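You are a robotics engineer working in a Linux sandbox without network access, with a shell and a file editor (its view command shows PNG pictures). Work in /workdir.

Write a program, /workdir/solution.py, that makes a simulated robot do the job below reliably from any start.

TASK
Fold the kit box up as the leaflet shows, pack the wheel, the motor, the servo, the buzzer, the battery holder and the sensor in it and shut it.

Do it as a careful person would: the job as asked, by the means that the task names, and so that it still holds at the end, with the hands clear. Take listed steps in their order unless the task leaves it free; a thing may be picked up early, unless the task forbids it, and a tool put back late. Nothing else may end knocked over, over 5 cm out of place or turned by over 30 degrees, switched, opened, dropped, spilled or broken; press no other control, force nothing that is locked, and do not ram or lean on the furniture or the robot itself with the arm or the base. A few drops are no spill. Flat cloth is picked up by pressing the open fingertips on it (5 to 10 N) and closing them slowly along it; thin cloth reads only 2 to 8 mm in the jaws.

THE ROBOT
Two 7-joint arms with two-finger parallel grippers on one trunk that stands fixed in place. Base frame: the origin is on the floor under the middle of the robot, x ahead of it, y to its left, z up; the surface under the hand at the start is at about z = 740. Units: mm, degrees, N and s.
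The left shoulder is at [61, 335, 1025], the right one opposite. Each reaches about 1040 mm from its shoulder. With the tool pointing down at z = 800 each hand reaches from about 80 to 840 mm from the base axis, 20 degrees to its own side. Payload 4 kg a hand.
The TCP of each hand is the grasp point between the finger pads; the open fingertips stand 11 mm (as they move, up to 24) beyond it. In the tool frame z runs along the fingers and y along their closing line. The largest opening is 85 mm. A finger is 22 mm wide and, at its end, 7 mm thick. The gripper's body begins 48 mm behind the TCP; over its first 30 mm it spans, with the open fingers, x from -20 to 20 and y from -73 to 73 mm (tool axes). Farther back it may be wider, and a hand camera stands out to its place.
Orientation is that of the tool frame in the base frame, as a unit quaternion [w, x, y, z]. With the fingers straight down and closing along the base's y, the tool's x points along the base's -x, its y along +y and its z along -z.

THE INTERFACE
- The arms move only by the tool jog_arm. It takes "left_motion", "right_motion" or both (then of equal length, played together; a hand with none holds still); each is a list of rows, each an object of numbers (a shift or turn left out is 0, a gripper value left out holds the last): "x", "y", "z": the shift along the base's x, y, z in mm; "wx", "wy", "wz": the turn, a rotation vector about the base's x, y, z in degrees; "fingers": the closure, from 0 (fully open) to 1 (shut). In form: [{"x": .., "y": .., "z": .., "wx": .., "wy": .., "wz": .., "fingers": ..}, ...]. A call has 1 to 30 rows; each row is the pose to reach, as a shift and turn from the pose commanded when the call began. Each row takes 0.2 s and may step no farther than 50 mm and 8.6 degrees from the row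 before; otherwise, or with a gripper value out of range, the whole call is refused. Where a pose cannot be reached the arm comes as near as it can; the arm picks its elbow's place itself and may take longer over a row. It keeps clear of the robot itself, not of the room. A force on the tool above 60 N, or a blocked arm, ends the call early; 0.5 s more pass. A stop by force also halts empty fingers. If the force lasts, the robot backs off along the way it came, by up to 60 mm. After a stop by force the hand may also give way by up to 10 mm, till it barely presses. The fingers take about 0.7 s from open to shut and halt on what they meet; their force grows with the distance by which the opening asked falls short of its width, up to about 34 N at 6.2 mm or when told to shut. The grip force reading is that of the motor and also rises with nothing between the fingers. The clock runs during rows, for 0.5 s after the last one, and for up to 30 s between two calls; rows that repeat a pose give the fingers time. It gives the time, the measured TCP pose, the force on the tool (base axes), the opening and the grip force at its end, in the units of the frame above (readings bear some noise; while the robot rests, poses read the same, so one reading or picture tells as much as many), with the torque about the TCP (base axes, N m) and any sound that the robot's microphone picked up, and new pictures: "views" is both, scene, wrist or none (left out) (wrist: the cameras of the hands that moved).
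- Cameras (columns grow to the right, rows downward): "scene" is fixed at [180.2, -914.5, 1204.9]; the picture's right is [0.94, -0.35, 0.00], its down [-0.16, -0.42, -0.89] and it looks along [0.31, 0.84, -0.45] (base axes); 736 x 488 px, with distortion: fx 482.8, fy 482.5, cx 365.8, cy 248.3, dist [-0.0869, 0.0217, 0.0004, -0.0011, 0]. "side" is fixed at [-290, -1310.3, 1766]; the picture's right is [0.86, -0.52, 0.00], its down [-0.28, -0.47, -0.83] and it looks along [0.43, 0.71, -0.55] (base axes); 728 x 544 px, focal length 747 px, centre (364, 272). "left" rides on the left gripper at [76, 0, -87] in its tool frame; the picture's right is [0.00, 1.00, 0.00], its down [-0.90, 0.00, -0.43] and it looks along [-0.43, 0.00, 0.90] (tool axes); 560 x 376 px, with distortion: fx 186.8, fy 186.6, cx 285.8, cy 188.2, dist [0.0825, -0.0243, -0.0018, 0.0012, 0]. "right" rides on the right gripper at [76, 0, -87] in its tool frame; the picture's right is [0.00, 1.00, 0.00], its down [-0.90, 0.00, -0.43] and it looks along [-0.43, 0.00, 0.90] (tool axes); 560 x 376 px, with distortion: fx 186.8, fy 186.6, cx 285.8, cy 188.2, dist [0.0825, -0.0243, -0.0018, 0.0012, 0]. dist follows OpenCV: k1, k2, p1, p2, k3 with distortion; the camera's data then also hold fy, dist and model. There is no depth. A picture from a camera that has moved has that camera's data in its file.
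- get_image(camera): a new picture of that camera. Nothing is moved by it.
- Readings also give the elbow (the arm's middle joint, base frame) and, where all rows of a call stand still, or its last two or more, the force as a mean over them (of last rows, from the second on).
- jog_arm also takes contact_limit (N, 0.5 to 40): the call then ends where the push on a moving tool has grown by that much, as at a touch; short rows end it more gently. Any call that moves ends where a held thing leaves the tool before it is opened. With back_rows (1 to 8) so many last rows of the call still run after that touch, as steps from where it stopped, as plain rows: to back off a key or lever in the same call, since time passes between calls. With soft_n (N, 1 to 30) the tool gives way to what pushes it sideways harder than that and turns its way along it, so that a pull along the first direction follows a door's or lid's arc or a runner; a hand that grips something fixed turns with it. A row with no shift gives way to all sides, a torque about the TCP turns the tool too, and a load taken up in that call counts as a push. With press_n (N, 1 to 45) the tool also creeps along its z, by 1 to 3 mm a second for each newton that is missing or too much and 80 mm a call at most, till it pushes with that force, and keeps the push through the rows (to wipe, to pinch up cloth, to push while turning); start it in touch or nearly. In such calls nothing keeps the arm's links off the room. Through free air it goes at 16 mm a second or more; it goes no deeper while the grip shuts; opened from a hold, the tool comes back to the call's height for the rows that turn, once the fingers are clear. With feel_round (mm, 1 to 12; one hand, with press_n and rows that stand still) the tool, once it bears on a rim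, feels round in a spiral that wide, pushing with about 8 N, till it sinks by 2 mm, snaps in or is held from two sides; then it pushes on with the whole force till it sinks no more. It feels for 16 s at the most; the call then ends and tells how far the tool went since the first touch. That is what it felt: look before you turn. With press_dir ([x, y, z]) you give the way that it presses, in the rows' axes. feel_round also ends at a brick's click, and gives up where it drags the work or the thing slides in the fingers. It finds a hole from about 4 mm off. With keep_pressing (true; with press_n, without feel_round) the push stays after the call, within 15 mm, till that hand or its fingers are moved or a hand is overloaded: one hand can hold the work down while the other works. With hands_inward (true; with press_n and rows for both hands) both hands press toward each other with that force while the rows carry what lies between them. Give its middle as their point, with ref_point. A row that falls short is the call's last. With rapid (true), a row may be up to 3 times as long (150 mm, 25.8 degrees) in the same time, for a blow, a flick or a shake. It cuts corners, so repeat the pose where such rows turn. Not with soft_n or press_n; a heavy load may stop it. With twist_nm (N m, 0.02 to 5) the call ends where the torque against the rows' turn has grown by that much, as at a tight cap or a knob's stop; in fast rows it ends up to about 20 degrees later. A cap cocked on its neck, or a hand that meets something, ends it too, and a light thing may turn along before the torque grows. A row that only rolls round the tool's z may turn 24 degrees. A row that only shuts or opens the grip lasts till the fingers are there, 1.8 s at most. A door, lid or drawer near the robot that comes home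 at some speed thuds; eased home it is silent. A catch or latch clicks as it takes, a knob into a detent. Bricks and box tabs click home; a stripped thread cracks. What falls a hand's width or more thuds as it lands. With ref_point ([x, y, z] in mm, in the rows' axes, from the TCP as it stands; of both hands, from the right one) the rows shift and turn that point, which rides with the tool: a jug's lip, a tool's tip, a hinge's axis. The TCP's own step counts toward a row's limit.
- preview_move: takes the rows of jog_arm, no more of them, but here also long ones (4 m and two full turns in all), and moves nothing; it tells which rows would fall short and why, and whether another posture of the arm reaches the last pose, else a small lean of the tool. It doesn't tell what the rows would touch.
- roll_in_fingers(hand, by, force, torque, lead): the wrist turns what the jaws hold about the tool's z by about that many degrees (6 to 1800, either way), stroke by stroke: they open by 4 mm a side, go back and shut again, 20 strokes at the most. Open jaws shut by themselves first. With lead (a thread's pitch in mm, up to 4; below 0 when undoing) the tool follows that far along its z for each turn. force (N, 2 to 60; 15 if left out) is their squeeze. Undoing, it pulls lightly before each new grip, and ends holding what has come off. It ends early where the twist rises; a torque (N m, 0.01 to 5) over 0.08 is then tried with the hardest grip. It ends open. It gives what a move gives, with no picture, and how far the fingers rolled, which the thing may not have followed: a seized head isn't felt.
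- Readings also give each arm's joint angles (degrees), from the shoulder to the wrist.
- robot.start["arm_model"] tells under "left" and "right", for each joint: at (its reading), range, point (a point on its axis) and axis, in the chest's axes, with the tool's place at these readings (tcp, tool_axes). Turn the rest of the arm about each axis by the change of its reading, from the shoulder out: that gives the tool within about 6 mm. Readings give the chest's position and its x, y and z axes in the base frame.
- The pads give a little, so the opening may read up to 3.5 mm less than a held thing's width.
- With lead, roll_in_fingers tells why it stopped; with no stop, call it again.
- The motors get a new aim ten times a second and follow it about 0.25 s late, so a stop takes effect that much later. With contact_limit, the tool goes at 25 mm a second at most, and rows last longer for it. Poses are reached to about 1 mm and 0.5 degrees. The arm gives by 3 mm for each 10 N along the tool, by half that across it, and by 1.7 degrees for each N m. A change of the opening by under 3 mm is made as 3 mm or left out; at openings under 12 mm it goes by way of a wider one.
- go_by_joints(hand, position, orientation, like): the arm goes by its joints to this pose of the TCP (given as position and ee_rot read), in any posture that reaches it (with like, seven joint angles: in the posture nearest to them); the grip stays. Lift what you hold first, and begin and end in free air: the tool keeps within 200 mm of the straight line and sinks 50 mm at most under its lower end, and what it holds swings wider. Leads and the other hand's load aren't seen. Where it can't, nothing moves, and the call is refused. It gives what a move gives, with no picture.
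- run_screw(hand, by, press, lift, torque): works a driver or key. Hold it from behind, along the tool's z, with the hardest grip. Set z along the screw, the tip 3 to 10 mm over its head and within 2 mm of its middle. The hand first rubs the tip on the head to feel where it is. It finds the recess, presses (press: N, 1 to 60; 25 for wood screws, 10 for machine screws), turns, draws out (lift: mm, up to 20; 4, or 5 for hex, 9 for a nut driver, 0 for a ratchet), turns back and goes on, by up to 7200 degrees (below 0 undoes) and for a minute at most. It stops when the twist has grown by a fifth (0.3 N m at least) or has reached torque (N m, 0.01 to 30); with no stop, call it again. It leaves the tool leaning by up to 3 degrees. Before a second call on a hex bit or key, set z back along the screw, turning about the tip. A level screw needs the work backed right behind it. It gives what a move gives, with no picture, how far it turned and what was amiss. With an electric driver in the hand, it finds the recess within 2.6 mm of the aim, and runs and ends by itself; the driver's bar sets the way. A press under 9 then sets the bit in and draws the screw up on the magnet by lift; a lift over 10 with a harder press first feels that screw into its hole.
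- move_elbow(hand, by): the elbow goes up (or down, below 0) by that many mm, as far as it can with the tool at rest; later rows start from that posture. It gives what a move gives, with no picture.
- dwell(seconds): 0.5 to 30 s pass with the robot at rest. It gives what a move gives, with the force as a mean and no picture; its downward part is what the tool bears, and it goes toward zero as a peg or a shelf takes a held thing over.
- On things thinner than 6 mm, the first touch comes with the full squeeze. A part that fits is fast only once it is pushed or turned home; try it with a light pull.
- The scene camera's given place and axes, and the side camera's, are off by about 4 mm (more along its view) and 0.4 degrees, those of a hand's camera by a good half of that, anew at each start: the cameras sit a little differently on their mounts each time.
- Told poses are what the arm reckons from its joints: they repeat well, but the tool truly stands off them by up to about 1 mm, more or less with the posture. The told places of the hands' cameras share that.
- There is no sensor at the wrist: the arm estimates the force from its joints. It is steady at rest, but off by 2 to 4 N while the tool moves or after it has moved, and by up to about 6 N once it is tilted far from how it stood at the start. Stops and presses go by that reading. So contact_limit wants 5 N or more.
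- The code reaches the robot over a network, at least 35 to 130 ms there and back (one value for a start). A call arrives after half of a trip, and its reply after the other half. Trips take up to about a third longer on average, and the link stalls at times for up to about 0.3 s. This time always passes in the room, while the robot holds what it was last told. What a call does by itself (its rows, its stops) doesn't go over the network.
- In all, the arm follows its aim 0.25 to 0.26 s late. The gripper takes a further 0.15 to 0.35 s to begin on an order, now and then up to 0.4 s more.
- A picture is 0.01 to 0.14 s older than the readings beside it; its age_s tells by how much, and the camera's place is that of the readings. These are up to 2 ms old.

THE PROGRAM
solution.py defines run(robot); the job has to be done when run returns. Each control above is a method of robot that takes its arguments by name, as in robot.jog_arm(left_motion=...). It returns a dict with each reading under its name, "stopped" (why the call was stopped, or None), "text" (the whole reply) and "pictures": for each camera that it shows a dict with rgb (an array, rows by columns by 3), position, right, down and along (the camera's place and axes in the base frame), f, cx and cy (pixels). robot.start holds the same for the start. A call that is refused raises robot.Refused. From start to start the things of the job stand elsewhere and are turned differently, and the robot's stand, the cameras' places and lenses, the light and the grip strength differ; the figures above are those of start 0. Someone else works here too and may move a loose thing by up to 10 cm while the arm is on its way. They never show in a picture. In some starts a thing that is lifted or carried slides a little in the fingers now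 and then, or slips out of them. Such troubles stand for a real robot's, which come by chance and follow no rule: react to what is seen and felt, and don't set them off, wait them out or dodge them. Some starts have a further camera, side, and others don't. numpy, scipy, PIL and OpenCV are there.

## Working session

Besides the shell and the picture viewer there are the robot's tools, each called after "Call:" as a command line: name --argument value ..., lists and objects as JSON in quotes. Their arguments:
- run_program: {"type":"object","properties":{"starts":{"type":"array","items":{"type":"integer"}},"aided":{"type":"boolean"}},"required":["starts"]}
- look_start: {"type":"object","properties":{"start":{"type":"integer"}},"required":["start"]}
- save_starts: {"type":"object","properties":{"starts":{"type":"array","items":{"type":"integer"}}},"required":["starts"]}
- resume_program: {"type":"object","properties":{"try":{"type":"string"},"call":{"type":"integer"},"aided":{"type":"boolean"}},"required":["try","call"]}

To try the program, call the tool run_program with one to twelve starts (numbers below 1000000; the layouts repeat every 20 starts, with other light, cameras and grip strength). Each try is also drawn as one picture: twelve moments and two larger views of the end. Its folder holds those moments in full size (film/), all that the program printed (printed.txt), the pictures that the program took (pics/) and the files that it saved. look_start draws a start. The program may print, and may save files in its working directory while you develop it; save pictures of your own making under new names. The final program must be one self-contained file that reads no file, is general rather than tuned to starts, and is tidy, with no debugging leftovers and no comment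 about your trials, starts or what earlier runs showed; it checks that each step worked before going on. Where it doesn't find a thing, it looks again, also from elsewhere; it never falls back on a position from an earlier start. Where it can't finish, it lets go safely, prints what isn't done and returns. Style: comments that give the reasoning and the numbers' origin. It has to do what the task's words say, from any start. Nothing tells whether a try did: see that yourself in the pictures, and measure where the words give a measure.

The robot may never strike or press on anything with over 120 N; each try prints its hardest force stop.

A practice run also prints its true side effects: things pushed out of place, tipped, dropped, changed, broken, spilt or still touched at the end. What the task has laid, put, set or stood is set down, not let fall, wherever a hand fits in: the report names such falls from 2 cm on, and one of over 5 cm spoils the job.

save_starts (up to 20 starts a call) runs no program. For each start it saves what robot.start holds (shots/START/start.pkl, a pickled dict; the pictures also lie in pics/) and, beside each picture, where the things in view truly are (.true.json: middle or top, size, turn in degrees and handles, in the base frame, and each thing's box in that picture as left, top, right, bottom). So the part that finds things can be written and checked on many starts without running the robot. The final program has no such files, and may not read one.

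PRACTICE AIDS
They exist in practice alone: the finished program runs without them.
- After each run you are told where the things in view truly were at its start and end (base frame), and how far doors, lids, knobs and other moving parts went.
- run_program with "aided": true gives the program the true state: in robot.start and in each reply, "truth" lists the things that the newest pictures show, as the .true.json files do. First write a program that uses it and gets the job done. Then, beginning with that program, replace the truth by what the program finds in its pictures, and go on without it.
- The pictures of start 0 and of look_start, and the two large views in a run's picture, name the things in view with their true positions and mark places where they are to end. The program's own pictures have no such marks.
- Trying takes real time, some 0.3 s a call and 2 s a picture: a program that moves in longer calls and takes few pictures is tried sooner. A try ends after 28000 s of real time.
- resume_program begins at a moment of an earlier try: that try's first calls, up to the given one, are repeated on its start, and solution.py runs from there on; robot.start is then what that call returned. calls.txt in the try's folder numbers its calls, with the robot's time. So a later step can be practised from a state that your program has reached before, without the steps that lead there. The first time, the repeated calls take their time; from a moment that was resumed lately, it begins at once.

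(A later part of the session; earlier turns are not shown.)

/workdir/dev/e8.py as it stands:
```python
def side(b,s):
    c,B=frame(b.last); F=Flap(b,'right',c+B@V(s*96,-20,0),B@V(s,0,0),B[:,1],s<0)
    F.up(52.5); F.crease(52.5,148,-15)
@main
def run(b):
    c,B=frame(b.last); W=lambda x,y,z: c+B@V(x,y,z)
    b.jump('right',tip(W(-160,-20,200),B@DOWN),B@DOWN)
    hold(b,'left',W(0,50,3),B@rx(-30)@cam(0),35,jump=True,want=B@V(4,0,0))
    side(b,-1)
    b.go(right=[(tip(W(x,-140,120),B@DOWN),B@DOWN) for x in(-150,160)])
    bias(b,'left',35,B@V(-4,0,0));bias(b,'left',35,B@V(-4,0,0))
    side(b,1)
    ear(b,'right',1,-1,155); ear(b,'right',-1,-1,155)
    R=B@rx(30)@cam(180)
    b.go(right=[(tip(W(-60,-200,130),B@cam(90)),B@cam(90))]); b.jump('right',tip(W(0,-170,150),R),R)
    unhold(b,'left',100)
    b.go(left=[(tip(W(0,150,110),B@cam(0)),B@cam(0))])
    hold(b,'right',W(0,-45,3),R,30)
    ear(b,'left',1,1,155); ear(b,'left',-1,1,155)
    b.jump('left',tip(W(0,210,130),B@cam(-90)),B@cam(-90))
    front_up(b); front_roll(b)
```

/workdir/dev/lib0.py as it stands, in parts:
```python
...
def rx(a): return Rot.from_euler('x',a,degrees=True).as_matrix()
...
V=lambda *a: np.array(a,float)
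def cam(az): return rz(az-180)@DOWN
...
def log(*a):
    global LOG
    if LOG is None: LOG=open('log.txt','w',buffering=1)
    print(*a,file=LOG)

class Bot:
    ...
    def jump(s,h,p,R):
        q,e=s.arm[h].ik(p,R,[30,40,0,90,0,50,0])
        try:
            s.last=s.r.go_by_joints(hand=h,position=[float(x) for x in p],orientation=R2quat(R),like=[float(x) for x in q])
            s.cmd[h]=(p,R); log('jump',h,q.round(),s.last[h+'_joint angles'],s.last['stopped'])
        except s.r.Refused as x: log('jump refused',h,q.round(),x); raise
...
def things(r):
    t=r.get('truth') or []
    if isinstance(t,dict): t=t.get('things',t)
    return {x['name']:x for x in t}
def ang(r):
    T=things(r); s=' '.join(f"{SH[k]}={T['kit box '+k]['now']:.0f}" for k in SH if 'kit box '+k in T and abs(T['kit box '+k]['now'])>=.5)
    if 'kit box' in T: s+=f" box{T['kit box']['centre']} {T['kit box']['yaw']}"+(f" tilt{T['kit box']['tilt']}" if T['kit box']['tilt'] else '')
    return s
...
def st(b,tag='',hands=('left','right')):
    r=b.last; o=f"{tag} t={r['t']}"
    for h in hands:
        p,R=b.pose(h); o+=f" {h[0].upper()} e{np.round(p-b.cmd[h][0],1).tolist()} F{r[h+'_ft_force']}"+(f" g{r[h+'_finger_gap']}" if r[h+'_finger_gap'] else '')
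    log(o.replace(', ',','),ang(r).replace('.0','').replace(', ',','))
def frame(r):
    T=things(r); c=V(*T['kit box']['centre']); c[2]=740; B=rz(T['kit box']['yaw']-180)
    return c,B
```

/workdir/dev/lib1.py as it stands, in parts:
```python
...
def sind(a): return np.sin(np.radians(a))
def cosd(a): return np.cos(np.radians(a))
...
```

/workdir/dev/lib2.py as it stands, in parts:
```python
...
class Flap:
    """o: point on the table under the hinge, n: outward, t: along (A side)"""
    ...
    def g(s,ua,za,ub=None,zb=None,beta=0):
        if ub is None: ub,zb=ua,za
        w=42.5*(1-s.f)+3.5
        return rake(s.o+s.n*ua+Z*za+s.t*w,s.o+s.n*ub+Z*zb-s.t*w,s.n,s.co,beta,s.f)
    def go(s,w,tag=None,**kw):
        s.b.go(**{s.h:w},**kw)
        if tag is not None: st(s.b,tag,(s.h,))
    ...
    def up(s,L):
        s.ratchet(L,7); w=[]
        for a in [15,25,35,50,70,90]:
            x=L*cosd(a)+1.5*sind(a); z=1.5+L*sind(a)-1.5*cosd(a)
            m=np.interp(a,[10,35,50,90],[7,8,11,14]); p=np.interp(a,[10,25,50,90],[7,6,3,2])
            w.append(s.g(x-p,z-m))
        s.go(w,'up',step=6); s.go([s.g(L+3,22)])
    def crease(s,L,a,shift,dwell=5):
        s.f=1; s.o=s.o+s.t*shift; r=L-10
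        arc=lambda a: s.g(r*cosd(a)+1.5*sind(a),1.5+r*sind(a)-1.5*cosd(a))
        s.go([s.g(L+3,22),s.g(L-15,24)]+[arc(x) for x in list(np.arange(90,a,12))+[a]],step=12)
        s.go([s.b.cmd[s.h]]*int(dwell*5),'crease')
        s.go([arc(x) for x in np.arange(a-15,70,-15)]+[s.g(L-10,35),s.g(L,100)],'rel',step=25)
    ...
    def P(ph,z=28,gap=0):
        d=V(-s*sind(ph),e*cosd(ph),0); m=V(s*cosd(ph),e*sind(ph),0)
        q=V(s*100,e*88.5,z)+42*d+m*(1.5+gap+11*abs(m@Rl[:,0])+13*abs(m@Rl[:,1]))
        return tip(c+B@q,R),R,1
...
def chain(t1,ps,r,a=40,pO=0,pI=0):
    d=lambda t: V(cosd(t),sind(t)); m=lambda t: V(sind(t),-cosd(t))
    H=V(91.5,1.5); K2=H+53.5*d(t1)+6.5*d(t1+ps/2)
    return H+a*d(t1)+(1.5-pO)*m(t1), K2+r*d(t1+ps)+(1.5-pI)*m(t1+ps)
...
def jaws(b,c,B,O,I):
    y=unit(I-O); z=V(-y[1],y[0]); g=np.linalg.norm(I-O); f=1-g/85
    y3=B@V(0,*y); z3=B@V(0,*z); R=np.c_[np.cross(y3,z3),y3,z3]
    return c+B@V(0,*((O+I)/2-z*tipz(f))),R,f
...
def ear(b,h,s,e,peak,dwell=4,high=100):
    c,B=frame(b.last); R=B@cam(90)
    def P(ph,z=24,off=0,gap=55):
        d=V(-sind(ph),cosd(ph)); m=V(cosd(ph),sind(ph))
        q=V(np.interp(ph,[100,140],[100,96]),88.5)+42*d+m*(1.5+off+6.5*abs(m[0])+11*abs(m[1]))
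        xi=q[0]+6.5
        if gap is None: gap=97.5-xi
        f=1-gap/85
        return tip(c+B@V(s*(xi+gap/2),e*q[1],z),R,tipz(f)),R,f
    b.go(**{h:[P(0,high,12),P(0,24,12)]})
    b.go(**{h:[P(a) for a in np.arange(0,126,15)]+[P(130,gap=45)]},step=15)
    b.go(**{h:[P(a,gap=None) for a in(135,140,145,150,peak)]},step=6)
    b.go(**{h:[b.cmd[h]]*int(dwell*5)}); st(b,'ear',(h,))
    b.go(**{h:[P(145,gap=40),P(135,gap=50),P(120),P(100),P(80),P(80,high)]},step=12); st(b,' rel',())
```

```bash
cd /workdir && grep -h -E "^(crease|rel )" runs/01*/log.txt runs/00[5-9]*/log.txt | cut -c1-200 | head -40; cat runs/019_start4/calls.txt | cut -c1-110 | sed -n '55,75p'
```

```text
crease t=37.5 R e[-1.5,0.2,3.6] F[-6.5,0.4,6.2] RS=141 RF=-13 RB=-13 box[519,-139,741] 179
crease t=37.5 R e[-2.2,0.6,3.1] F[-7.9,0.1,5.4] RS=142 RF=-15 RB=-15 box[519,-139,741] 179
rel t=41.5 R e[0.2,-0.1,-0.4] F[-1.6,2.5,-1.0] RS=82 box[519,-139,741] 179
crease t=66.8 R e[3.3,-0.1,4.2] F[2.9,1.0,4.5] LS=139 RS=82 LF=-9 LB=-9 box[518,-139,741] 178
rel t=69.9 R e[0.0,-0.0,0.3] F[0.6,1.2,-1.8] LS=81 RS=82 LF=-1 box[518,-139,741] 178
crease t=37.6 R e[-1.7,-0.1,2.9] F[-7.2,-1.4,5.7] RS=142 RF=-16 RB=-16 box[520,-140,741] 179
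rel t=41.5 R e[0.9,-0.6,-0.9] F[-1.5,2.3,-1.6] RS=82 RF=-4 RB=-4 box[520,-140,741] 179
crease t=67.6 R e[3.0,-0.8,4.8] F[4.5,0.0,4.4] LS=139 RS=82 LF=-9 RF=-4 LB=-9 box[519,-140,741] 178
rel t=71.4 R e[0.2,0.3,-1.2] F[-0.3,0.2,-0.3] LS=81 RS=82 LF=-1 RF=-4 box[519,-140,741] 178
rel t=168.6 L e[-0.7,-0.4,-0.5] F[-0.4,-0.1,-2.1] g85.1 LS=79 RS=83 LB=-1 RB=70 FW=48 WT=1 IW=1 box[521,-140,741] 179
crease t=37.5 R e[-1.7,0.3,3.1] F[-6.9,-0.6,6.0] RS=141 RF=-14 RB=-14 box[520,-140,741] 179
rel t=41.5 R e[1.0,-0.1,-1.0] F[-2.6,2.7,-1.9] RS=82 box[520,-140,741] 179
crease t=66.9 R e[3.6,-0.3,4.6] F[3.5,1.5,4.3] LS=139 RS=82 LF=-8 LB=-8 box[519,-141,741] 178
rel t=70.0 R e[-0.3,0.3,0.6] F[0.5,0.9,-1.7] LS=80 RS=82 LF=-1 box[519,-141,741] 178
rel t=191.1 L e[-0.3,-0.0,-0.1] F[-0.1,-0.8,-0.8] g85.1 LS=80 RS=81 LB=90 RB=89 FW=49 WT=2 IW=1 box[519,-140,741] 178
55 150.4 s jog_arm
56 151.6 s jog_arm
57 156.3 s jog_arm
58 160.4 s jog_arm
59 169.9 s go_by_joints
60 171.4 s jog_arm
61 172.8 s jog_arm
62 174.0 s jog_arm
63 176.3 s jog_arm
64 177.3 s jog_arm
65 178.5 s jog_arm
66 179.7 s jog_arm
67 181.0 s jog_arm
68 182.4 s jog_arm
69 184.8 s jog_arm
70 189.3 s jog_arm
71 191.1 s jog_arm
72 192.1 s jog_arm
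73 195.6 s go_by_joints
74 196.8 s jog_arm
75 198.5 s jog_arm
```

```bash
cd /workdir && cat > dev/e11.py <<'EOF'
def inner_pt(th,ps,r,tau,push=0):
    d=lambda t: V(cosd(t),sind(t)); m=lambda t: V(sind(t),-cosd(t))
    K2=V(91.5,1.5)+53.5*d(th)+6.5*d(th+ps/2); a=th+ps
    y=V(-cosd(tau),sind(tau)); z=V(-y[1],y[0])
    off=max(-(q@m(a)) for q in(0*y,7*y,13*y-6*z))
    return K2+r*d(a)+(1.5+off-push)*m(a)
def front_crease(b,h='left'):
    c,B=frame(b.last); R_=(h,)
    def G(th,ps,f,r=46.7):
        d=lambda t: V(cosd(t),sind(t)); a=th+ps
        p=V(91.5,1.5)+53.5*d(th)+6.5*d(th+ps/2)+r*d(a)
        return c+B@V(0,*p),B@rx(a-90)@cam(0),f
    b.go(left=[(b.cmd[h][0]+Z*60,b.cmd[h][1])]); b.jump(h,*G(52,0,0,110)[:2])
    b.go(left=[G(52,0,.4,110),G(52,0,.4)]); b.go(left=[G(52,0,1)]); st(b,'grip',R_)
    for th,ps in((40,20),(30,45),(18,75),(8,100),(3,122)):
        b.go(left=[G(th,ps,1)],astep=4,step=10); st(b,(th,ps),R_)
    b.go(left=[b.cmd[h]]*20); st(b,'dwell',R_)
    b.go(left=[G(20,65,1)],astep=4,step=10); st(b,'back',R_)
    b.go(left=[G(20,65,.4)]); b.go(left=[G(20,65,.4,100)]); st(b,'free',R_)
def front_roll(b,h='left'):
    c,B=frame(b.last); R_=(h,)
    J=lambda O,I: jaws(b,c,B,V(*O),V(*I))
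    dv=50*V(-cosd(45),sind(45)); JI=lambda I: J(V(*I)-dv,I)
    b.go(left=[JI((190,130)),JI((185,60))])
    for th,ps in((30,62),(45,66),(60,72),(72,80),(80,88)):
        I=inner_pt(th,ps,36,45,1)
        b.go(left=[JI(I)],step=8); st(b,('in',th,ps,I.round().tolist()),R_)
    for ps in (95,105,115,130,145):
        b.go(left=[J(*chain(88,ps,38,36 if ps<110 else 30,1,2))],astep=4); st(b,('ps',ps),R_)
    for g,z in((30,25),(20,24),(12,22)):
        b.go(left=[J((93,z),(93-g,z))]*2,step=4); st(b,('g',g),R_)
    p,R,f=J((93,22),(83,22))
    b.go(left=[(p,R,1)]*10); st(b,'pinch',R_)
    b.go(left=[(p,R,.6)]*5); st(b,'open',R_)
    b.go(left=[(p+Z*100,R,.6)]); st(b,'up',R_)
@main
def run(b):
    front_crease(b); front_roll(b)
EOF
./mk dev/lib0.py dev/lib1.py dev/lib2.py dev/e11.py
```

```text
(no output)
```

Call:
resume_program --try "runs/019_start4" --call 71 --aided true

```text
start 4: the program ran to its end; ended at 246 s after 31 calls; force stops 0; side effects: kit box is still touched; picture: runs/022_start4/film.png
truly, at the start (base frame, mm): kit box middle [517.0, -138.0, 741.0], turned 178.0 degrees; wheel middle [622.0, 239.0, 758.0], turned -112.0 degrees; kit box inside top [517.0, -140.0, 743.0], turned 178.0 degrees; motor middle [536.0, 271.0, 760.0], turned -20.0 degrees; servo middle [507.0, 198.0, 759.0], turned -25.0 degrees; buzzer middle [591.0, 161.0, 758.0], turned -27.0 degrees; battery holder middle [446.0, 307.0, 758.0], turned -24.0 degrees; sensor middle [417.0, 232.0, 758.0], turned -19.0 degrees; goods board middle [513.0, 237.0, 744.0], turned -112.0 degrees; kit box right side middle [394.0, -134.0, 741.0], turned to 0.0 degrees (shut 90.0, open 0.0); kit box right front ear middle [398.0, -17.0, 741.0], turned to -0.0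 degrees (shut 90.0, open 0.0); kit box front wall middle [521.0, -20.0, 741.0], turned to -0.0 degrees (shut 90.0, open 0.0); kit box wall top middle [522.0, 10.0, 741.0], turned to -0.0 degrees (shut 90.0, open 0.0); kit box inner wall middle [523.0, 40.0, 741.0], turned to -0.0 degrees (shut 90.0, open 0.0); kit box right back ear middle [391.0, -252.0, 741.0], turned to 0.0 degrees (shut 90.0, open 0.0); kit box back wall middle [514.0, -256.0, 741.0], turned to -0.0 degrees (shut 90.0, open 0.0)
truly, at the end (base frame, mm): kit box middle [520.0, -140.0, 741.0], turned 178.0 degrees; wheel middle [622.0, 239.0, 758.0], turned -112.0 degrees; kit box inside top [519.0, -141.0, 743.0], turned 178.0 degrees; motor middle [536.0, 271.0, 760.0], turned -20.0 degrees; servo middle [507.0, 198.0, 759.0], turned -25.0 degrees; buzzer middle [591.0, 161.0, 758.0], turned -27.0 degrees; battery holder middle [446.0, 307.0, 758.0], turned -24.0 degrees; sensor middle [417.0, 232.0, 758.0], turned -19.0 degrees; kit box back wall middle [516.0, -258.0, 741.0], turned to 0.2 degrees (shut 90.0, open 0.0); kit box right back ear middle [446.0, -226.0, 771.0], turned to 89.1 degrees (shut 90.0, open 0.0); kit box left back ear middle [589.0, -230.0, 772.0], turned to 89.5 degrees (shut 90.0, open 0.0); kit box inner wall middle [523.0, -33.0, 805.0], turned to 72.0 degrees (shut 90.0, open 0.0); kit box wall top middle [523.0, -14.0, 786.0], turned to 18.8 degrees (shut 90.0, open 0.0); kit box right side middle [420.0, -137.0, 768.0], turned to 82.6 degrees (shut 90.0, open 0.0); kit box left side middle [620.0, -143.0, 768.0], turned to 80.9 degrees (shut 90.0, open 0.0); kit box front wall middle [523.0, -31.0, 762.0], turned to 51.4 degrees (shut 90.0, open 0.0)
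truly, parts that move: kit box right side turns from 90 (shut) to 0 (open) degrees: 0 at the start, 0 to 82.6 on the way, 82.6 at the end; kit box right front ear turns from 90 (shut) to 0 (open) degrees: -0 at the start, -0 to 92.6 on the way, 89.5 at the end; kit box front wall turns from 90 (shut) to 0 (open) degrees: -0 at the start, -0 to 90.6 on the way, 51.4 at the end; kit box wall top turns from 90 (shut) to 0 (open) degrees: -0 at the start, -0 to 41 on the way, 18.8 at the end; kit box inner wall turns from 90 (shut) to 0 (open) degrees: -0 at the start, -0 to 124.2 on the way, 72 at the end; kit box right back ear turns from 90 (shut) to 0 (open) degrees: 0 at the start, 0 to 89.2 on the way, 89.1 at the end; kit box back wall turns from 90 (shut) to 0 (open) degrees: -0 at the start, -0 to 0.2 on the way, 0.2 at the end; kit box left back ear turns from 90 (shut) to 0 (open) degrees: 89.6 at the start, 89.5 to 89.6 on the way, 89.5 at the end
```

```bash
cd /workdir && ./lg 200
```

```text
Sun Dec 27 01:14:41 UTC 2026
runs/022_start4
jump left [ 10.  39.  -0.  98. -52.  50.  29.] [8.8, 39.4, -1.7, 98.1, -51.4, 49.5, 28.9] None
grip t=200.0 L e[0.6,0.7,-0.3] F[0.4,1.9,0.5] g3.2 RS=81 LF=91 LB=90 RB=89 FW=51 WT=2 box[519,-140,741] 178
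(40,20) t=201.2 L e[0.3,-0.3,1.1] F[-2.2,-1.5,1.6] g3.2 RS=81 LF=91 LB=90 RB=89 FW=41 WT=9 IW=9 box[519,-140,741] 178
(30,45) t=202.5 L e[0.5,-0.1,2.5] F[-0.8,0.0,4.6] g3.2 LF=91 RF=92 LB=90 RB=89 FW=33 WT=15 IW=25 box[519,-140,741] 178
(18,75) t=204.1 L e[0.5,0.9,2.0] F[-0.4,-0.5,2.3] g3.2 LF=91 RF=92 LB=90 RB=89 FW=21 WT=15 IW=56 box[519,-140,741] 178
(8,100) t=205.5 L e[0.5,1.0,2.4] F[-1.3,1.0,2.4] g3.2 LF=91 RF=92 LB=90 RB=89 FW=12 WT=14 IW=81 box[519,-140,741] 178
(3,122) t=207.2 L e[0.9,1.9,1.5] F[-2.4,1.2,3.5] g3.2 LF=91 RF=92 LB=90 RB=89 FW=8 WT=13 IW=104 box[519,-140,741] 178
dwell t=211.9 L e[0.9,2.0,1.2] F[-2.4,1.2,3.3] g3.2 LF=91 RF=92 LB=90 RB=89 FW=8 WT=12 IW=106 box[519,-140,741] 178
back t=214.5 L e[0.7,0.7,0.9] F[-1.5,2.1,-0.4] g3.2 LF=91 RF=92 LB=90 RB=89 FW=22 WT=4 IW=59 box[519,-140,741] 178
free t=216.8 L e[0.4,0.3,0.5] F[0.4,1.0,0.5] g51.1 LS=80 RS=81 LB=90 RB=89 FW=22 WT=4 IW=59 box[519,-140,741] 178
('in',30,62,[145.0,70.0]) t=221.7 L e[0.0,0.5,-0.8] F[-0.7,-0.9,0.6] g51.1 LS=80 RS=81 LB=90 RB=89 FW=30 WT=4 IW=60 box[519,-140,741] 178
('in',45,66,[121.0,80.0]) t=223.0 L e[-0.1,0.2,-0.6] F[-2.2,0.2,-0.8] g51.1 LF=91 RF=92 LB=90 RB=89 FW=45 WT=4 IW=64 box[519,-140,741] 178
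('in',60,72,[94.0,82.0]) t=224.4 L e[-0.0,0.2,-0.0] F[-1.0,1.0,-1.2] g51.1 LF=91 RF=92 LB=90 RB=89 FW=60 WT=5 IW=70 box[519,-140,741] 178
('in',72,80,[74.0,76.0]) t=225.7 L e[-0.0,0.2,-0.2] F[0.7,1.7,0.6] g51.1 LF=91 RF=92 LB=90 RB=89 FW=69 WT=7 IW=80 box[519,-140,741] 178
('in',80,88,[62.0,68.0]) t=227.3 L e[0.2,1.1,-0.3] F[1.5,2.6,1.3] g50.4 LF=91 RF=92 LB=90 RB=89 FW=77 WT=7 IW=87 box[519,-140,741] 178
  STOP stopped in row 6 (left hand): the held thing left the tool; the commanded pose is now the 
('ps',95) t=229.9 L e[-0.4,0.4,-0.2] F[-0.6,1.4,0.1] g46.8 LF=91 RF=92 LB=90 RB=89 FW=88 WT=9 IW=91 box[519,-140,741] 178
('ps',105) t=231.4 L e[1.0,-0.0,1.7] F[0.3,0.2,1.2] g52.4 LF=92 RF=92 LB=90 RB=89 FW=88 WT=8 IW=94 box[519,-140,741] 178
('ps',115) t=232.3 L e[0.4,-1.7,6.8] F[-0.4,0.3,8.0] g45.5 LF=92 RF=93 LB=90 RB=89 FW=88 WT=7 IW=98 box[519,-140,741] 178
('ps',130) t=233.7 L e[0.8,-1.0,6.6] F[-1.2,2.0,8.5] g36.4 LF=91 RF=91 LB=90 RB=89 FW=91 WT=13 IW=108 box[519,-140,741] 178
('ps',145) t=235.1 L e[0.8,-2.0,9.3] F[-4.1,2.9,13.9] g35.6 LF=91 RF=91 LB=90 RB=89 FW=91 WT=19 IW=111 box[519,-140,741] 178
('g',30) t=236.2 L e[1.3,-1.5,9.7] F[-3.4,3.9,14.0] g32.0 LF=91 RF=91 LB=90 RB=89 FW=90 WT=20 IW=113 box[520,-140,741] 178
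('g',20) t=237.4 L e[1.0,-4.2,8.8] F[-0.6,-2.2,10.8] g28.8 LF=90 RF=90 LB=90 RB=89 FW=90 WT=22 IW=117 box[520,-140,741] 178
('g',12) t=238.6 L e[1.0,-6.7,8.7] F[0.1,-4.7,8.8] g26.5 LF=90 RF=90 LB=90 RB=89 FW=90 WT=25 IW=119 box[520,-140,741] 178
pinch t=241.7 L e[0.8,-3.1,3.9] F[1.2,-3.0,2.4] g16.0 LF=90 RF=90 LB=90 RB=89 FW=90 WT=41 IW=124 box[520,-140,741] 178
open t=244.2 L e[0.9,-3.5,4.7] F[-1.2,-1.6,1.1] g34.7 LF=90 RF=90 LB=90 RB=89 FW=89 WT=31 IW=116 box[520,-140,741] 178
up t=246.1 L e[-0.7,-1.5,1.0] F[1.9,-1.5,-0.9] g34.0 LS=81 RS=83 LB=90 RB=89 FW=51 WT=19 IW=72 box[520,-140,741] 178
```

```bash
cd /workdir && cat > dev/lib3.py <<'EOF'
def allang(b,tag,cams=('scene','right','left')):
    T={}
    for k in cams: T.update(things(b.r.get_image(camera=k)))
    log(tag,ang({'truth':list(T.values())}).replace('.0','').replace(', ',','))
def inner_pt(th,ps,r,tau,push=0,wt=None):
    d=lambda t: V(cosd(t),sind(t)); m=lambda t: V(sind(t),-cosd(t))
    K2=V(91.5,1.5)+53.5*d(th)+6.5*d(th+(ps/2 if wt is None else wt)); a=th+ps
    y=V(-cosd(tau),sind(tau)); z=V(-y[1],y[0])
    off=max(-(q@m(a)) for q in(0*y,7*y,13*y-6*z))
    return K2+r*d(a)+(1.5+off-push)*m(a)
def side(b,s,a=163):
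    c,B=frame(b.last); F=Flap(b,'right',c+B@V(s*96,-20,0),B@V(s,0,0),B[:,1],s<0)
    F.up(52.5); F.crease(52.5,a,-15)
def front_roll(b,h='left'):
    c,B=frame(b.last); R_=(h,)
    J=lambda O,I: jaws(b,c,B,V(*O),V(*I))
    dv=50*V(-cosd(45),sind(45)); JI=lambda I: J(V(*I)-dv,I)
    b.go(left=[(b.cmd[h][0]+Z*60,b.cmd[h][1])]); b.jump(h,*JI((190,150))[:2])
    b.go(left=[JI((190,130)),JI((190,70))])
    for th,ps in((52,2),(66,4),(80,8),(90,20),(90,40),(90,60),(90,80)):
        I=inner_pt(th,ps,35,45,1,max(ps/2,ps-13))
        b.go(left=[JI(I)],step=8); st(b,('in',th,ps,I.round().tolist()),R_)
    for ps in (95,110,125,140):
        O=V(92,36 if ps<110 else 30); I=inner_pt(90,ps,36,0,2,min(90,ps-13))
        b.go(left=[J(O,I)],astep=4); st(b,('ps',ps),R_)
    for g,z in((30,25),(20,24),(12,22)):
        b.go(left=[J((93,z),(93-g,z))]*2,step=4); st(b,('g',g),R_)
    p,R,f=J((93,22),(83,22))
    b.go(left=[(p,R,1)]*10); st(b,'pinch',R_); allang(b,'pinched')
    b.go(left=[(p,R,.6)]*5); st(b,'open',R_)
    b.go(left=[(p+Z*100,R,.6)]); st(b,'up',R_); allang(b,'end')
EOF
sed -e '/^def side/,/F.up/d' -e 's/,155)/,148)/g' -e "s/front_up(b); front_roll(b)/allang(b,'ears'); front_up(b); front_roll(b)/" dev/e8.py > dev/e12.py
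sed -i 's/for a in(135,140,145,150,peak)/for a in(135,140,(140+peak)\/2,peak)/; s/P(145,gap=40)/P(140,gap=40)/' dev/lib2.py
./mk dev/lib0.py dev/lib1.py dev/lib2.py dev/lib3.py dev/e12.py
```

```text
(no output)
```

Call:
run_program --starts '[4]' --aided true

```text
start 4: the program ran to its end; ended at 90 s after 35 calls; force stops 1, the hardest at 60 N; side effects: kit box is still touched; kit box right back ear is still touched; picture: runs/023_start4/film.png
truly, at the start (base frame, mm): kit box middle [517.0, -138.0, 741.0], turned 178.0 degrees; wheel middle [622.0, 239.0, 758.0], turned -112.0 degrees; kit box inside top [517.0, -140.0, 743.0], turned 178.0 degrees; motor middle [536.0, 271.0, 760.0], turned -20.0 degrees; servo middle [507.0, 198.0, 759.0], turned -25.0 degrees; buzzer middle [591.0, 161.0, 758.0], turned -27.0 degrees; battery holder middle [446.0, 307.0, 758.0], turned -24.0 degrees; sensor middle [417.0, 232.0, 758.0], turned -19.0 degrees; goods board middle [513.0, 237.0, 744.0], turned -112.0 degrees; kit box right side middle [394.0, -134.0, 741.0], turned to 0.0 degrees (shut 90.0, open 0.0); kit box right front ear middle [398.0, -17.0, 741.0], turned to -0.0 degrees (shut 90.0, open 0.0); kit box front wall middle [521.0, -20.0, 741.0], turned to -0.0 degrees (shut 90.0, open 0.0); kit box wall top middle [522.0, 10.0, 741.0], turned to -0.0 degrees (shut 90.0, open 0.0); kit box inner wall middle [523.0, 40.0, 741.0], turned to -0.0 degrees (shut 90.0, open 0.0); kit box right back ear middle [391.0, -252.0, 741.0], turned to 0.0 degrees (shut 90.0, open 0.0); kit box back wall middle [514.0, -256.0, 741.0], turned to -0.0 degrees (shut 90.0, open 0.0)
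truly, at the end (base frame, mm): kit box middle [519.0, -140.0, 741.0], turned 178.0 degrees; wheel middle [622.0, 239.0, 758.0], turned -112.0 degrees; kit box inside top [518.0, -142.0, 743.0], turned 178.0 degrees; motor middle [536.0, 271.0, 760.0], turned -20.0 degrees; servo middle [507.0, 198.0, 759.0], turned -25.0 degrees; buzzer middle [591.0, 161.0, 758.0], turned -27.0 degrees; battery holder middle [446.0, 307.0, 758.0], turned -24.0 degrees; sensor middle [417.0, 232.0, 758.0], turned -19.0 degrees; kit box right back ear middle [400.0, -249.0, 766.0], turned to -29.7 degrees (shut 90.0, open 0.0); kit box front wall middle [523.0, -22.0, 742.0], turned to 0.0 degrees (shut 90.0, open 0.0); kit box wall top middle [524.0, 8.0, 742.0], turned to -0.0 degrees (shut 90.0, open 0.0); kit box inner wall middle [525.0, 37.0, 742.0], turned to -0.0 degrees (shut 90.0, open 0.0); kit box left side middle [618.0, -144.0, 768.0], turned to 83.5 degrees (shut 90.0, open 0.0); kit box left front ear middle [630.0, -28.0, 767.0], turned to -14.8 degrees (shut 90.0, open 0.0); kit box right side middle [418.0, -136.0, 768.0], turned to 81.9 degrees (shut 90.0, open 0.0); kit box right front ear middle [406.0, -23.0, 765.0], turned to -34.1 degrees (shut 90.0, open 0.0)
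truly, parts that move: kit box right side turns from 90 (shut) to 0 (open) degrees: 0 at the start, 0 to 157.1 on the way, 81.9 at the end; kit box right front ear turns from 90 (shut) to 0 (open) degrees: -0 at the start, -65.9 to -0 on the way, -34.1 at the end; kit box front wall turns from 90 (shut) to 0 (open) degrees: -0 at the start, -0 to -0 on the way, 0 at the end; kit box wall top turns from 90 (shut) to 0 (open) degrees: -0 at the start, -0 to -0 on the way, -0 at the end; kit box inner wall turns from 90 (shut) to 0 (open) degrees: -0 at the start, -0 to -0 on the way, -0 at the end; kit box right back ear turns from 90 (shut) to 0 (open) degrees: 0 at the start, -65.9 to 0 on the way, -29.7 at the end; kit box back wall turns from 90 (shut) to 0 (open) degrees: -0 at the start, -0 to 0.1 on the way, 0 at the end; kit box right lid wing turns from 90 (shut) to 0 (open) degrees: 0 at the start, 0 to 0 on the way, 0 at the end
```

```bash
cd /workdir && ./lg 200 | grep -v -E "^(jump|hold|pre|liftA|both|\('f')"
```

```text
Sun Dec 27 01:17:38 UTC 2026
runs/023_start4
up t=27.5 R e[-3.1,0.2,-0.2] F[-7.2,1.9,-0.3] g85.1 RS=88 box[519,-139,741] 178
  hands gap 25
  hands gap 25
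crease t=37.8 R e[-0.2,0.1,3.6] F[-4.6,1.6,5.0] RS=157 RF=-66 RB=-66 box[519,-139,741] 178
  STOP stopped in row 6 (right hand): the held thing left the tool; the commanded pose is now the
rel t=41.9 R e[0.4,-0.1,-0.1] F[-0.4,1.8,-0.4] RS=91 RF=-34 RB=-34 box[519,-139,741] 178
up t=57.4 R e[3.4,-0.9,1.0] F[3.7,0.5,-0.6] g85.1 LS=88 RS=91 RF=-34 box[518,-139,741] 178
crease t=68.0 R e[4.2,0.0,8.5] F[3.3,-1.5,10.6] LS=149 RS=91 LF=-35 LB=-35 box[518,-139,741] 178
  STOP stopped in row 7 (right hand): the held thing left the tool; the commanded pose is now the
rel t=71.2 R e[0.1,0.0,0.2] F[-1.3,1.2,-1.3] LS=86 RS=91 LF=-15 RF=-34 box[518,-139,741] 178
ear t=84.1 R e[0.3,0.2,-0.1] F[-0.6,0.3,-1.8] g28.4 LS=90 RS=91 LF=-15 LB=148 box[518,-139,741] 178
 rel t=87.5 LS=84 RS=91 LF=-15 RF=-34 LB=86 box[518,-139,741] 178
  NOTE stops so far : 1, the hardest at 60 N
  STOP stopped in row 9 (left hand): the force on the tool passed its limit at 60 N (the readings
ABORT stopped
```

```bash
cd /workdir && grep -n -E " (27\.5|26\.|28\.|29\.)" runs/023_start4/calls.txt | head; cat > dev/e13.py <<'EOF'
@main
def run(b):
    c,B=frame(b.last); s=-1; F=Flap(b,'right',c+B@V(s*96,-20,0),B@V(s,0,0),B[:,1],s<0)
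    F.go([F.g(55,22)])
    F.crease(52.5,150,-15,dwell=.4)
    for d in (.4,.4,5,25):
        F.go([F.g(52.5+3,60)]); F.crease(52.5,150,0,dwell=d)
    for i in range(3): b.last=b.r.dwell(seconds=10); st(b,'wait',())
EOF
./mk dev/lib0.py dev/lib1.py dev/lib2.py dev/lib3.py dev/e13.py
```

```text
11:11 27.5 s jog_arm
12:12 28.5 s jog_arm
```

Call:
resume_program --try "runs/023_start4" --call 11 --aided true

```text
start 4: the program ran to its end; ended at 134 s after 28 calls; force stops 0; side effects: kit box is still touched; picture: runs/024_start4/film.png
truly, at the start (base frame, mm): kit box middle [517.0, -138.0, 741.0], turned 178.0 degrees; wheel middle [622.0, 239.0, 758.0], turned -112.0 degrees; kit box inside top [517.0, -140.0, 743.0], turned 178.0 degrees; motor middle [536.0, 271.0, 760.0], turned -20.0 degrees; servo middle [507.0, 198.0, 759.0], turned -25.0 degrees; buzzer middle [591.0, 161.0, 758.0], turned -27.0 degrees; battery holder middle [446.0, 307.0, 758.0], turned -24.0 degrees; sensor middle [417.0, 232.0, 758.0], turned -19.0 degrees; goods board middle [513.0, 237.0, 744.0], turned -112.0 degrees; kit box right side middle [394.0, -134.0, 741.0], turned to 0.0 degrees (shut 90.0, open 0.0); kit box right front ear middle [398.0, -17.0, 741.0], turned to -0.0 degrees (shut 90.0, open 0.0); kit box front wall middle [521.0, -20.0, 741.0], turned to -0.0 degrees (shut 90.0, open 0.0); kit box wall top middle [522.0, 10.0, 741.0], turned to -0.0 degrees (shut 90.0, open 0.0); kit box inner wall middle [523.0, 40.0, 741.0], turned to -0.0 degrees (shut 90.0, open 0.0); kit box right back ear middle [391.0, -252.0, 741.0], turned to 0.0 degrees (shut 90.0, open 0.0); kit box back wall middle [514.0, -256.0, 741.0], turned to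 -0.0 degrees (shut 90.0, open 0.0)
truly, at the end (base frame, mm): kit box middle [520.0, -139.0, 741.0], turned 179.0 degrees; wheel middle [622.0, 239.0, 758.0], turned -112.0 degrees; kit box inside top [520.0, -141.0, 743.0], turned 179.0 degrees; motor middle [536.0, 271.0, 760.0], turned -20.0 degrees; servo middle [507.0, 198.0, 759.0], turned -25.0 degrees; buzzer middle [591.0, 161.0, 758.0], turned -27.0 degrees; battery holder middle [446.0, 307.0, 758.0], turned -24.0 degrees; sensor middle [417.0, 232.0, 758.0], turned -19.0 degrees; kit box front wall middle [522.0, -21.0, 742.0], turned to 0.1 degrees (shut 90.0, open 0.0); kit box wall top middle [522.0, 9.0, 742.0], turned to -0.0 degrees (shut 90.0, open 0.0); kit box right side middle [422.0, -138.0, 768.0], turned to 86.5 degrees (shut 90.0, open 0.0); kit box right front ear middle [418.0, -21.0, 768.0], turned to -11.0 degrees (shut 90.0, open 0.0); kit box inner wall middle [523.0, 38.0, 742.0], turned to -0.0 degrees (shut 90.0, open 0.0); kit box left front ear middle [645.0, -24.0, 742.0], turned to 0.0 degrees (shut 90.0, open 0.0); kit box right back ear middle [415.0, -255.0, 768.0], turned to -11.0 degrees (shut 90.0, open 0.0); kit box left side middle [643.0, -141.0, 742.0], turned to 0.1 degrees (shut 90.0, open 0.0)
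truly, parts that move: kit box right side turns from 90 (shut) to 0 (open) degrees: 0 at the start, 0 to 145.3 on the way, 86.5 at the end; kit box right front ear turns from 90 (shut) to 0 (open) degrees: -0 at the start, -25.2 to -0 on the way, -11 at the end; kit box front wall turns from 90 (shut) to 0 (open) degrees: -0 at the start, -0 to 0.1 on the way, 0.1 at the end; kit box wall top turns from 90 (shut) to 0 (open) degrees: -0 at the start, -0 to -0 on the way, -0 at the end; kit box inner wall turns from 90 (shut) to 0 (open) degrees: -0 at the start, -0 to -0 on the way, -0 at the end; kit box right back ear turns from 90 (shut) to 0 (open) degrees: 0 at the start, -25.1 to 0 on the way, -11 at the end; kit box back wall turns from 90 (shut) to 0 (open) degrees: -0 at the start, -0 to 0.1 on the way, 0.1 at the end; kit box right lid wing turns from 90 (shut) to 0 (open) degrees: 0 at the start, 0 to 0 on the way, 0 at the end
```

```bash
cd /workdir && ./lg 200 | grep -v -E "^(jump|hold|pre|liftA|both|\('f'|  STOP)"
```

```text
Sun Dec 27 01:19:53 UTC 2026
runs/024_start4
crease t=32.7 R e[-1.7,0.5,2.9] F[-10.8,0.1,6.9] RS=144 RF=-20 RB=-20 box[520,-139,741] 179
rel t=36.0 R e[0.5,0.1,0.4] F[1.1,2.5,-0.2] RS=75 RF=-5 RB=-5 box[520,-139,741] 179
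crease t=41.6 R e[-1.5,0.6,3.2] F[-7.1,3.6,8.4] RS=144 RF=-20 RB=-20 box[520,-139,741] 179
rel t=45.0 R e[0.4,-0.4,-0.5] F[-0.6,0.8,-1.9] RS=80 RF=-6 RB=-6 box[520,-139,741] 179
crease t=50.5 R e[-1.3,0.3,3.0] F[-7.5,2.8,7.2] RS=144 RF=-22 RB=-22 box[520,-139,741] 179
rel t=53.1 R e[0.7,0.6,0.4] F[-0.9,1.1,-2.1] RS=82 RF=-7 RB=-7 box[520,-139,741] 179
crease t=63.5 R e[-0.5,0.8,2.2] F[-6.6,1.8,9.0] RS=145 RF=-25 RB=-25 box[520,-139,741] 179
rel t=66.1 R e[0.6,0.0,0.3] F[-2.7,0.7,-1.6] RS=86 RF=-11 RB=-10 box[520,-139,741] 179
crease t=99.3 R e[-0.8,0.3,2.0] F[-7.2,1.1,5.6] RS=145 RF=-25 RB=-25 box[520,-139,741] 179
rel t=101.9 R e[0.3,-0.5,0.2] F[-1.7,0.4,-2.3] RS=86 RF=-11 RB=-11 box[520,-139,741] 179
wait t=112.4 RS=86 RF=-11 RB=-11 box[520,-139,741] 179
wait t=123.0 RS=86 RF=-11 RB=-11 box[520,-139,741] 179
wait t=133.6 RS=86 RF=-11 RB=-11 box[520,-139,741] 179
```

```bash
cd /workdir && python3 - <<'EOF'
s=open('dev/lib2.py').read()
s=s.replace("b.go(**{h:[P(0,high,12),P(0,24,12)]})\n    b.go(**{h:[P(a) for a in np.arange(0,126,15)]","b.go(**{h:[P(-30,high,8),P(-30,24,8)]})\n    b.go(**{h:[P(a) for a in np.arange(-15,126,15)]")
open('dev/lib2.py','w').write(s)
s=open('dev/e12.py').read()
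s=s.replace("side(b,-1)","side(b,-1,155)")
open('dev/e12.py','w').write(s)
EOF
./mk dev/lib0.py dev/lib1.py dev/lib2.py dev/lib3.py dev/e12.py
```

```text
(no output)
```

Call:
run_program --starts '[4]' --aided true

```text
start 4: the program ran to its end; ended at 230 s after 102 calls; force stops 0; side effects: kit box is still touched; picture: runs/025_start4/film.png
truly, at the start (base frame, mm): kit box middle [517.0, -138.0, 741.0], turned 178.0 degrees; wheel middle [622.0, 239.0, 758.0], turned -112.0 degrees; kit box inside top [517.0, -140.0, 743.0], turned 178.0 degrees; motor middle [536.0, 271.0, 760.0], turned -20.0 degrees; servo middle [507.0, 198.0, 759.0], turned -25.0 degrees; buzzer middle [591.0, 161.0, 758.0], turned -27.0 degrees; battery holder middle [446.0, 307.0, 758.0], turned -24.0 degrees; sensor middle [417.0, 232.0, 758.0], turned -19.0 degrees; goods board middle [513.0, 237.0, 744.0], turned -112.0 degrees; kit box right side middle [394.0, -134.0, 741.0], turned to 0.0 degrees (shut 90.0, open 0.0); kit box right front ear middle [398.0, -17.0, 741.0], turned to -0.0 degrees (shut 90.0, open 0.0); kit box front wall middle [521.0, -20.0, 741.0], turned to -0.0 degrees (shut 90.0, open 0.0); kit box wall top middle [522.0, 10.0, 741.0], turned to -0.0 degrees (shut 90.0, open 0.0); kit box inner wall middle [523.0, 40.0, 741.0], turned to -0.0 degrees (shut 90.0, open 0.0); kit box right back ear middle [391.0, -252.0, 741.0], turned to 0.0 degrees (shut 90.0, open 0.0); kit box back wall middle [514.0, -256.0, 741.0], turned to -0.0 degrees (shut 90.0, open 0.0)
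truly, at the end (base frame, mm): kit box middle [524.0, -133.0, 741.0], turned 180.0 degrees; wheel middle [622.0, 239.0, 758.0], turned -112.0 degrees; kit box inside top [524.0, -135.0, 743.0], turned 180.0 degrees; motor middle [536.0, 271.0, 760.0], turned -20.0 degrees; servo middle [507.0, 198.0, 759.0], turned -25.0 degrees; buzzer middle [591.0, 161.0, 758.0], turned -27.0 degrees; battery holder middle [446.0, 307.0, 758.0], turned -24.0 degrees; sensor middle [417.0, 232.0, 758.0], turned -19.0 degrees; kit box back wall middle [523.0, -251.0, 741.0], turned to 0.2 degrees (shut 90.0, open 0.0); kit box right back ear middle [454.0, -223.0, 770.0], turned to 85.9 degrees (shut 90.0, open 0.0); kit box left back ear middle [593.0, -223.0, 770.0], turned to 86.2 degrees (shut 90.0, open 0.0); kit box inner wall middle [525.0, -31.0, 803.0], turned to 67.8 degrees (shut 90.0, open 0.0); kit box wall top middle [525.0, -9.0, 787.0], turned to 31.2 degrees (shut 90.0, open 0.0); kit box right side middle [426.0, -132.0, 768.0], turned to 85.9 degrees (shut 90.0, open 0.0); kit box left side middle [622.0, -133.0, 768.0], turned to 86.3 degrees (shut 90.0, open 0.0); kit box front wall middle [525.0, -25.0, 763.0], turned to 52.5 degrees (shut 90.0, open 0.0)
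truly, parts that move: kit box right side turns from 90 (shut) to 0 (open) degrees: 0 at the start, 0 to 146.9 on the way, 85.9 at the end; kit box right front ear turns from 90 (shut) to 0 (open) degrees: -0 at the start, -27.9 to 148.4 on the way, 89.5 at the end; kit box front wall turns from 90 (shut) to 0 (open) degrees: -0 at the start, -0 to 92.3 on the way, 52.5 at the end; kit box wall top turns from 90 (shut) to 0 (open) degrees: -0 at the start, -0 to 59.4 on the way, 31.2 at the end; kit box inner wall turns from 90 (shut) to 0 (open) degrees: -0 at the start, -0 to 120.1 on the way, 67.8 at the end; kit box right back ear turns from 90 (shut) to 0 (open) degrees: 0 at the start, -27.9 to 148 on the way, 85.9 at the end; kit box back wall turns from 90 (shut) to 0 (open) degrees: -0 at the start, -0 to 0.2 on the way, 0.2 at the end; kit box right lid wing turns from 90 (shut) to 0 (open) degrees: 0 at the start, 0 to 0.1 on the way, 0.1 at the end
```

```bash
cd /workdir && ./lg 200 | grep -v -E "^(jump|hold|pre|liftA|both|\('f'|  STOP.*held)"
```

```text
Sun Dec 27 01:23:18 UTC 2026
runs/025_start4
up t=27.5 R e[-2.8,0.4,0.5] F[-6.9,1.9,0.0] g85.1 RS=89 box[519,-139,741] 178
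crease t=37.6 R e[-1.6,-0.0,4.5] F[-8.0,-0.8,9.5] RS=147 RF=-28 RB=-28 box[519,-139,741] 179
rel t=41.5 R e[0.8,-0.2,-0.3] F[-1.6,2.0,-2.1] RS=85 RF=-12 RB=-12 box[519,-139,741] 179
up t=57.6 R e[2.8,-0.5,2.2] F[1.9,0.1,-0.6] g85.1 LS=88 RS=85 RF=-12 box[518,-140,741] 178
crease t=68.1 R e[3.6,-0.0,9.5] F[4.7,-0.7,11.9] LS=148 RS=85 LF=-31 RF=-12 LB=-31 box[518,-140,741] 178
rel t=72.3 R e[0.4,0.1,-1.1] F[-2.5,0.8,-1.1] LS=86 RS=85 LF=-13 RF=-12 box[518,-140,741] 178
ear t=86.0 R e[0.7,-0.0,-0.8] F[0.6,1.0,0.6] g26.8 LS=92 RS=85 LF=-13 LB=149 box[518,-140,741] 178
 rel t=89.4 LS=84 RS=85 LF=-13 RF=-12 LB=86 box[518,-140,741] 178
ear t=102.9 R e[1.2,-0.5,-0.4] F[-1.9,-1.4,0.2] g27.5 LS=84 RS=82 RF=-12 RB=148 FW=1 box[525,-133,741] 180
 rel t=106.3 LS=84 RS=80 LF=-13 RF=-12 RB=86 FW=1 box[525,-133,741] 180
ear t=145.3 L e[-0.1,-0.5,0.8] F[2.8,2.7,-0.9] g27.5 LS=91 RS=80 LF=148 LB=86 RB=86 box[524,-133,741] 180
 rel t=149.5 LS=84 RS=80 LF=86 LB=86 RB=86 box[524,-133,741] 180
ear t=162.1 L e[-0.5,-1.5,-0.8] F[0.0,-1.2,-1.7] g28.4 LS=84 RS=91 RF=148 LB=86 RB=86 box[524,-133,741] 180
 rel t=165.5 LS=84 RS=83 RF=86 LB=86 RB=86 box[524,-132,741] 180
ears LS=84 RS=83 RF=86 LB=86 RB=86 box[524,-132,741] 180
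fw t=188.7 L e[-0.5,0.6,-0.6] F[-0.7,2.7,0.4] g85.1 LF=89 RF=89 LB=86 RB=86 FW=89 WT=1 IW=1 box[524,-133,741] 180
fw t=193.3 L e[-0.5,0.5,-0.6] F[-0.6,2.5,0.0] g85.1 LF=89 RF=89 LB=86 RB=86 FW=89 WT=1 IW=1 box[524,-133,741] 180
rel t=195.1 L e[-0.6,-0.5,0.2] F[-1.0,-0.7,-0.9] g84.8 LS=83 RS=83 LB=86 RB=86 FW=48 WT=1 IW=1 box[524,-133,741] 180
('in',52,2,[159.0,70.0]) t=201.8 L e[-0.1,-0.1,-0.2] F[-0.3,0.4,-0.6] g49.7 LS=83 RS=83 LB=86 RB=86 FW=52 WT=1 IW=1 box[524,-133,741] 180
('in',66,4,[137.0,86.0]) t=203.3 L e[0.3,-0.1,-0.1] F[0.5,-0.4,-1.8] g49.7 RS=83 RF=86 LB=86 RB=86 FW=66 WT=2 IW=1 box[524,-133,741] 180
('in',80,8,[109.0,95.0]) t=204.7 L e[-0.3,-0.4,-0.3] F[0.1,-0.6,-1.1] g49.7 LF=88 RF=88 LB=86 RB=86 FW=81 WT=3 IW=2 box[524,-133,741] 180
('in',90,20,[82.0,95.0]) t=206.1 L e[0.4,0.2,0.4] F[1.3,2.6,-1.0] g50.0 LF=91 RF=91 LB=86 RB=86 FW=90 WT=9 IW=7 box[524,-133,741] 180
('in',90,40,[67.0,88.0]) t=207.2 L e[0.2,1.4,0.7] F[-1.0,2.3,2.6] g50.4 LF=106 RF=105 LB=86 RB=86 FW=92 WT=21 IW=13 box[524,-133,741] 180
('in',90,60,[57.0,77.0]) t=208.2 L e[0.3,0.9,1.2] F[0.1,2.9,2.9] g50.0 LF=107 RF=106 LB=86 RB=86 FW=92 WT=41 IW=13 box[524,-133,741] 180
('in',90,80,[51.0,64.0]) t=209.2 L e[0.8,2.6,5.0] F[-0.5,7.2,10.5] g52.4 LF=110 RF=109 LB=86 RB=86 FW=92 WT=54 IW=13 box[524,-133,741] 180
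('ps',95) t=212.2 L e[0.7,-1.7,4.9] F[-0.4,1.0,8.3] g48.1 LF=104 RF=105 LB=86 RB=86 FW=92 WT=56 IW=34 box[524,-133,741] 180
('ps',110) t=213.7 L e[0.9,-1.6,9.7] F[-3.3,3.5,15.9] g45.2 LF=102 RF=102 LB=86 RB=86 FW=91 WT=44 IW=56 box[524,-133,741] 180
('ps',125) t=216.3 L e[0.7,0.3,1.0] F[2.3,2.3,1.2] g36.4 LF=93 RF=93 LB=86 RB=86 FW=90 WT=53 IW=77 box[524,-133,741] 180
('ps',140) t=219.4 L e[0.4,1.6,1.4] F[0.3,4.9,4.9] g30.4 LF=92 RF=92 LB=86 RB=86 FW=91 WT=50 IW=94 box[524,-133,741] 180
('g',30) t=220.6 L e[0.4,-0.1,2.7] F[0.3,0.6,5.4] g29.2 LF=92 RF=92 LB=86 RB=86 FW=90 WT=52 IW=93 box[524,-133,741] 180
('g',20) t=221.8 L e[0.0,-1.1,2.0] F[0.6,-0.1,4.0] g22.9 LF=90 RF=90 LB=86 RB=86 FW=89 WT=53 IW=103 box[524,-133,741] 180
('g',12) t=223.0 L e[-0.1,-2.0,2.1] F[-1.9,-0.9,5.1] g15.7 LF=90 RF=90 LB=86 RB=86 FW=90 WT=56 IW=112 box[524,-133,741] 180
pinch t=226.2 L e[-0.1,-0.2,0.7] F[-2.4,0.3,2.6] g9.2 LF=90 RF=90 LB=86 RB=86 FW=90 WT=59 IW=120 box[524,-133,741] 180
pinched LF=90 RF=90 LB=86 RB=86 FW=90 WT=59 IW=120 box[524,-133,741] 180
open t=228.6 L e[-0.6,-0.6,0.2] F[-2.1,-2.5,2.2] g34.7 LF=90 RF=90 LB=86 RB=86 FW=89 WT=50 IW=106 box[524,-133,741] 180
up t=229.8 L e[0.2,0.6,0.8] F[0.4,-0.9,-0.9] g34.0 LS=86 RS=86 LB=86 RB=86 FW=52 WT=31 IW=68 box[524,-133,741] 180
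end LS=86 RS=86 LB=86 RB=86 FW=52 WT=31 IW=68 box[524,-133,741] 180
```

```bash
cd /workdir && sed -n '30,45p' runs/025_start4/calls.txt; sed -n '30,45p' runs/023_start4/calls.txt; ls runs/025_start4/film runs/023_start4/film; cat runs/023_start4/log.txt | tail -3 | cut -c1-600; grep -n STOP runs/025_start4/log.txt | cut -c1-150
```

```text
30 76.2 s jog_arm
31 79.7 s jog_arm
32 81.2 s jog_arm
33 86.0 s jog_arm
34 89.4 s jog_arm
35 92.5 s jog_arm
36 96.0 s jog_arm
37 98.1 s jog_arm
38 102.9 s jog_arm
39 106.3 s jog_arm
40 108.2 s jog_arm
41 121.0 s go_by_joints
42 122.3 s jog_arm
43 123.9 s jog_arm
44 126.5 s jog_arm
45 128.2 s jog_arm
30 74.8 s jog_arm
31 77.9 s jog_arm
32 79.3 s jog_arm
33 84.1 s jog_arm
34 87.5 s jog_arm
35 90.1 s jog_arm
runs/023_start4/film:
00_0s.png
01_12s.png
02_18s.png
03_32s.png
04_38s.png
05_45s.png
06_51s.png
07_57s.png
08_68s.png
09_84s.png
10_90s.png
11_90s.png

runs/025_start4/film:
00_0s.png
01_24s.png
02_38s.png
03_58s.png
04_76s.png
05_98s.png
06_121s.png
07_145s.png
08_165s.png
09_193s.png
10_216s.png
11_230s.png
  NOTE stops so far : 1, the hardest at 60 N
  STOP stopped in row 9 (left hand): the force on the tool passed its limit at 60 N (the readings
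ABORT stopped
10:  STOP stopped in row 5 (right hand): the held thing left the tool; the commanded pose is now the
19:  STOP stopped in row 4 (right hand): the held thing left the tool; the commanded pose is now the
53:  STOP stopped in row 7 (left hand): the held thing left the tool; the commanded pose is now the 
56:  STOP stopped in row 3 (left hand): the held thing left the tool; the commanded pose is now the 
58:  STOP stopped in row 3 (left hand): the held thing left the tool; the commanded pose is now the 
```

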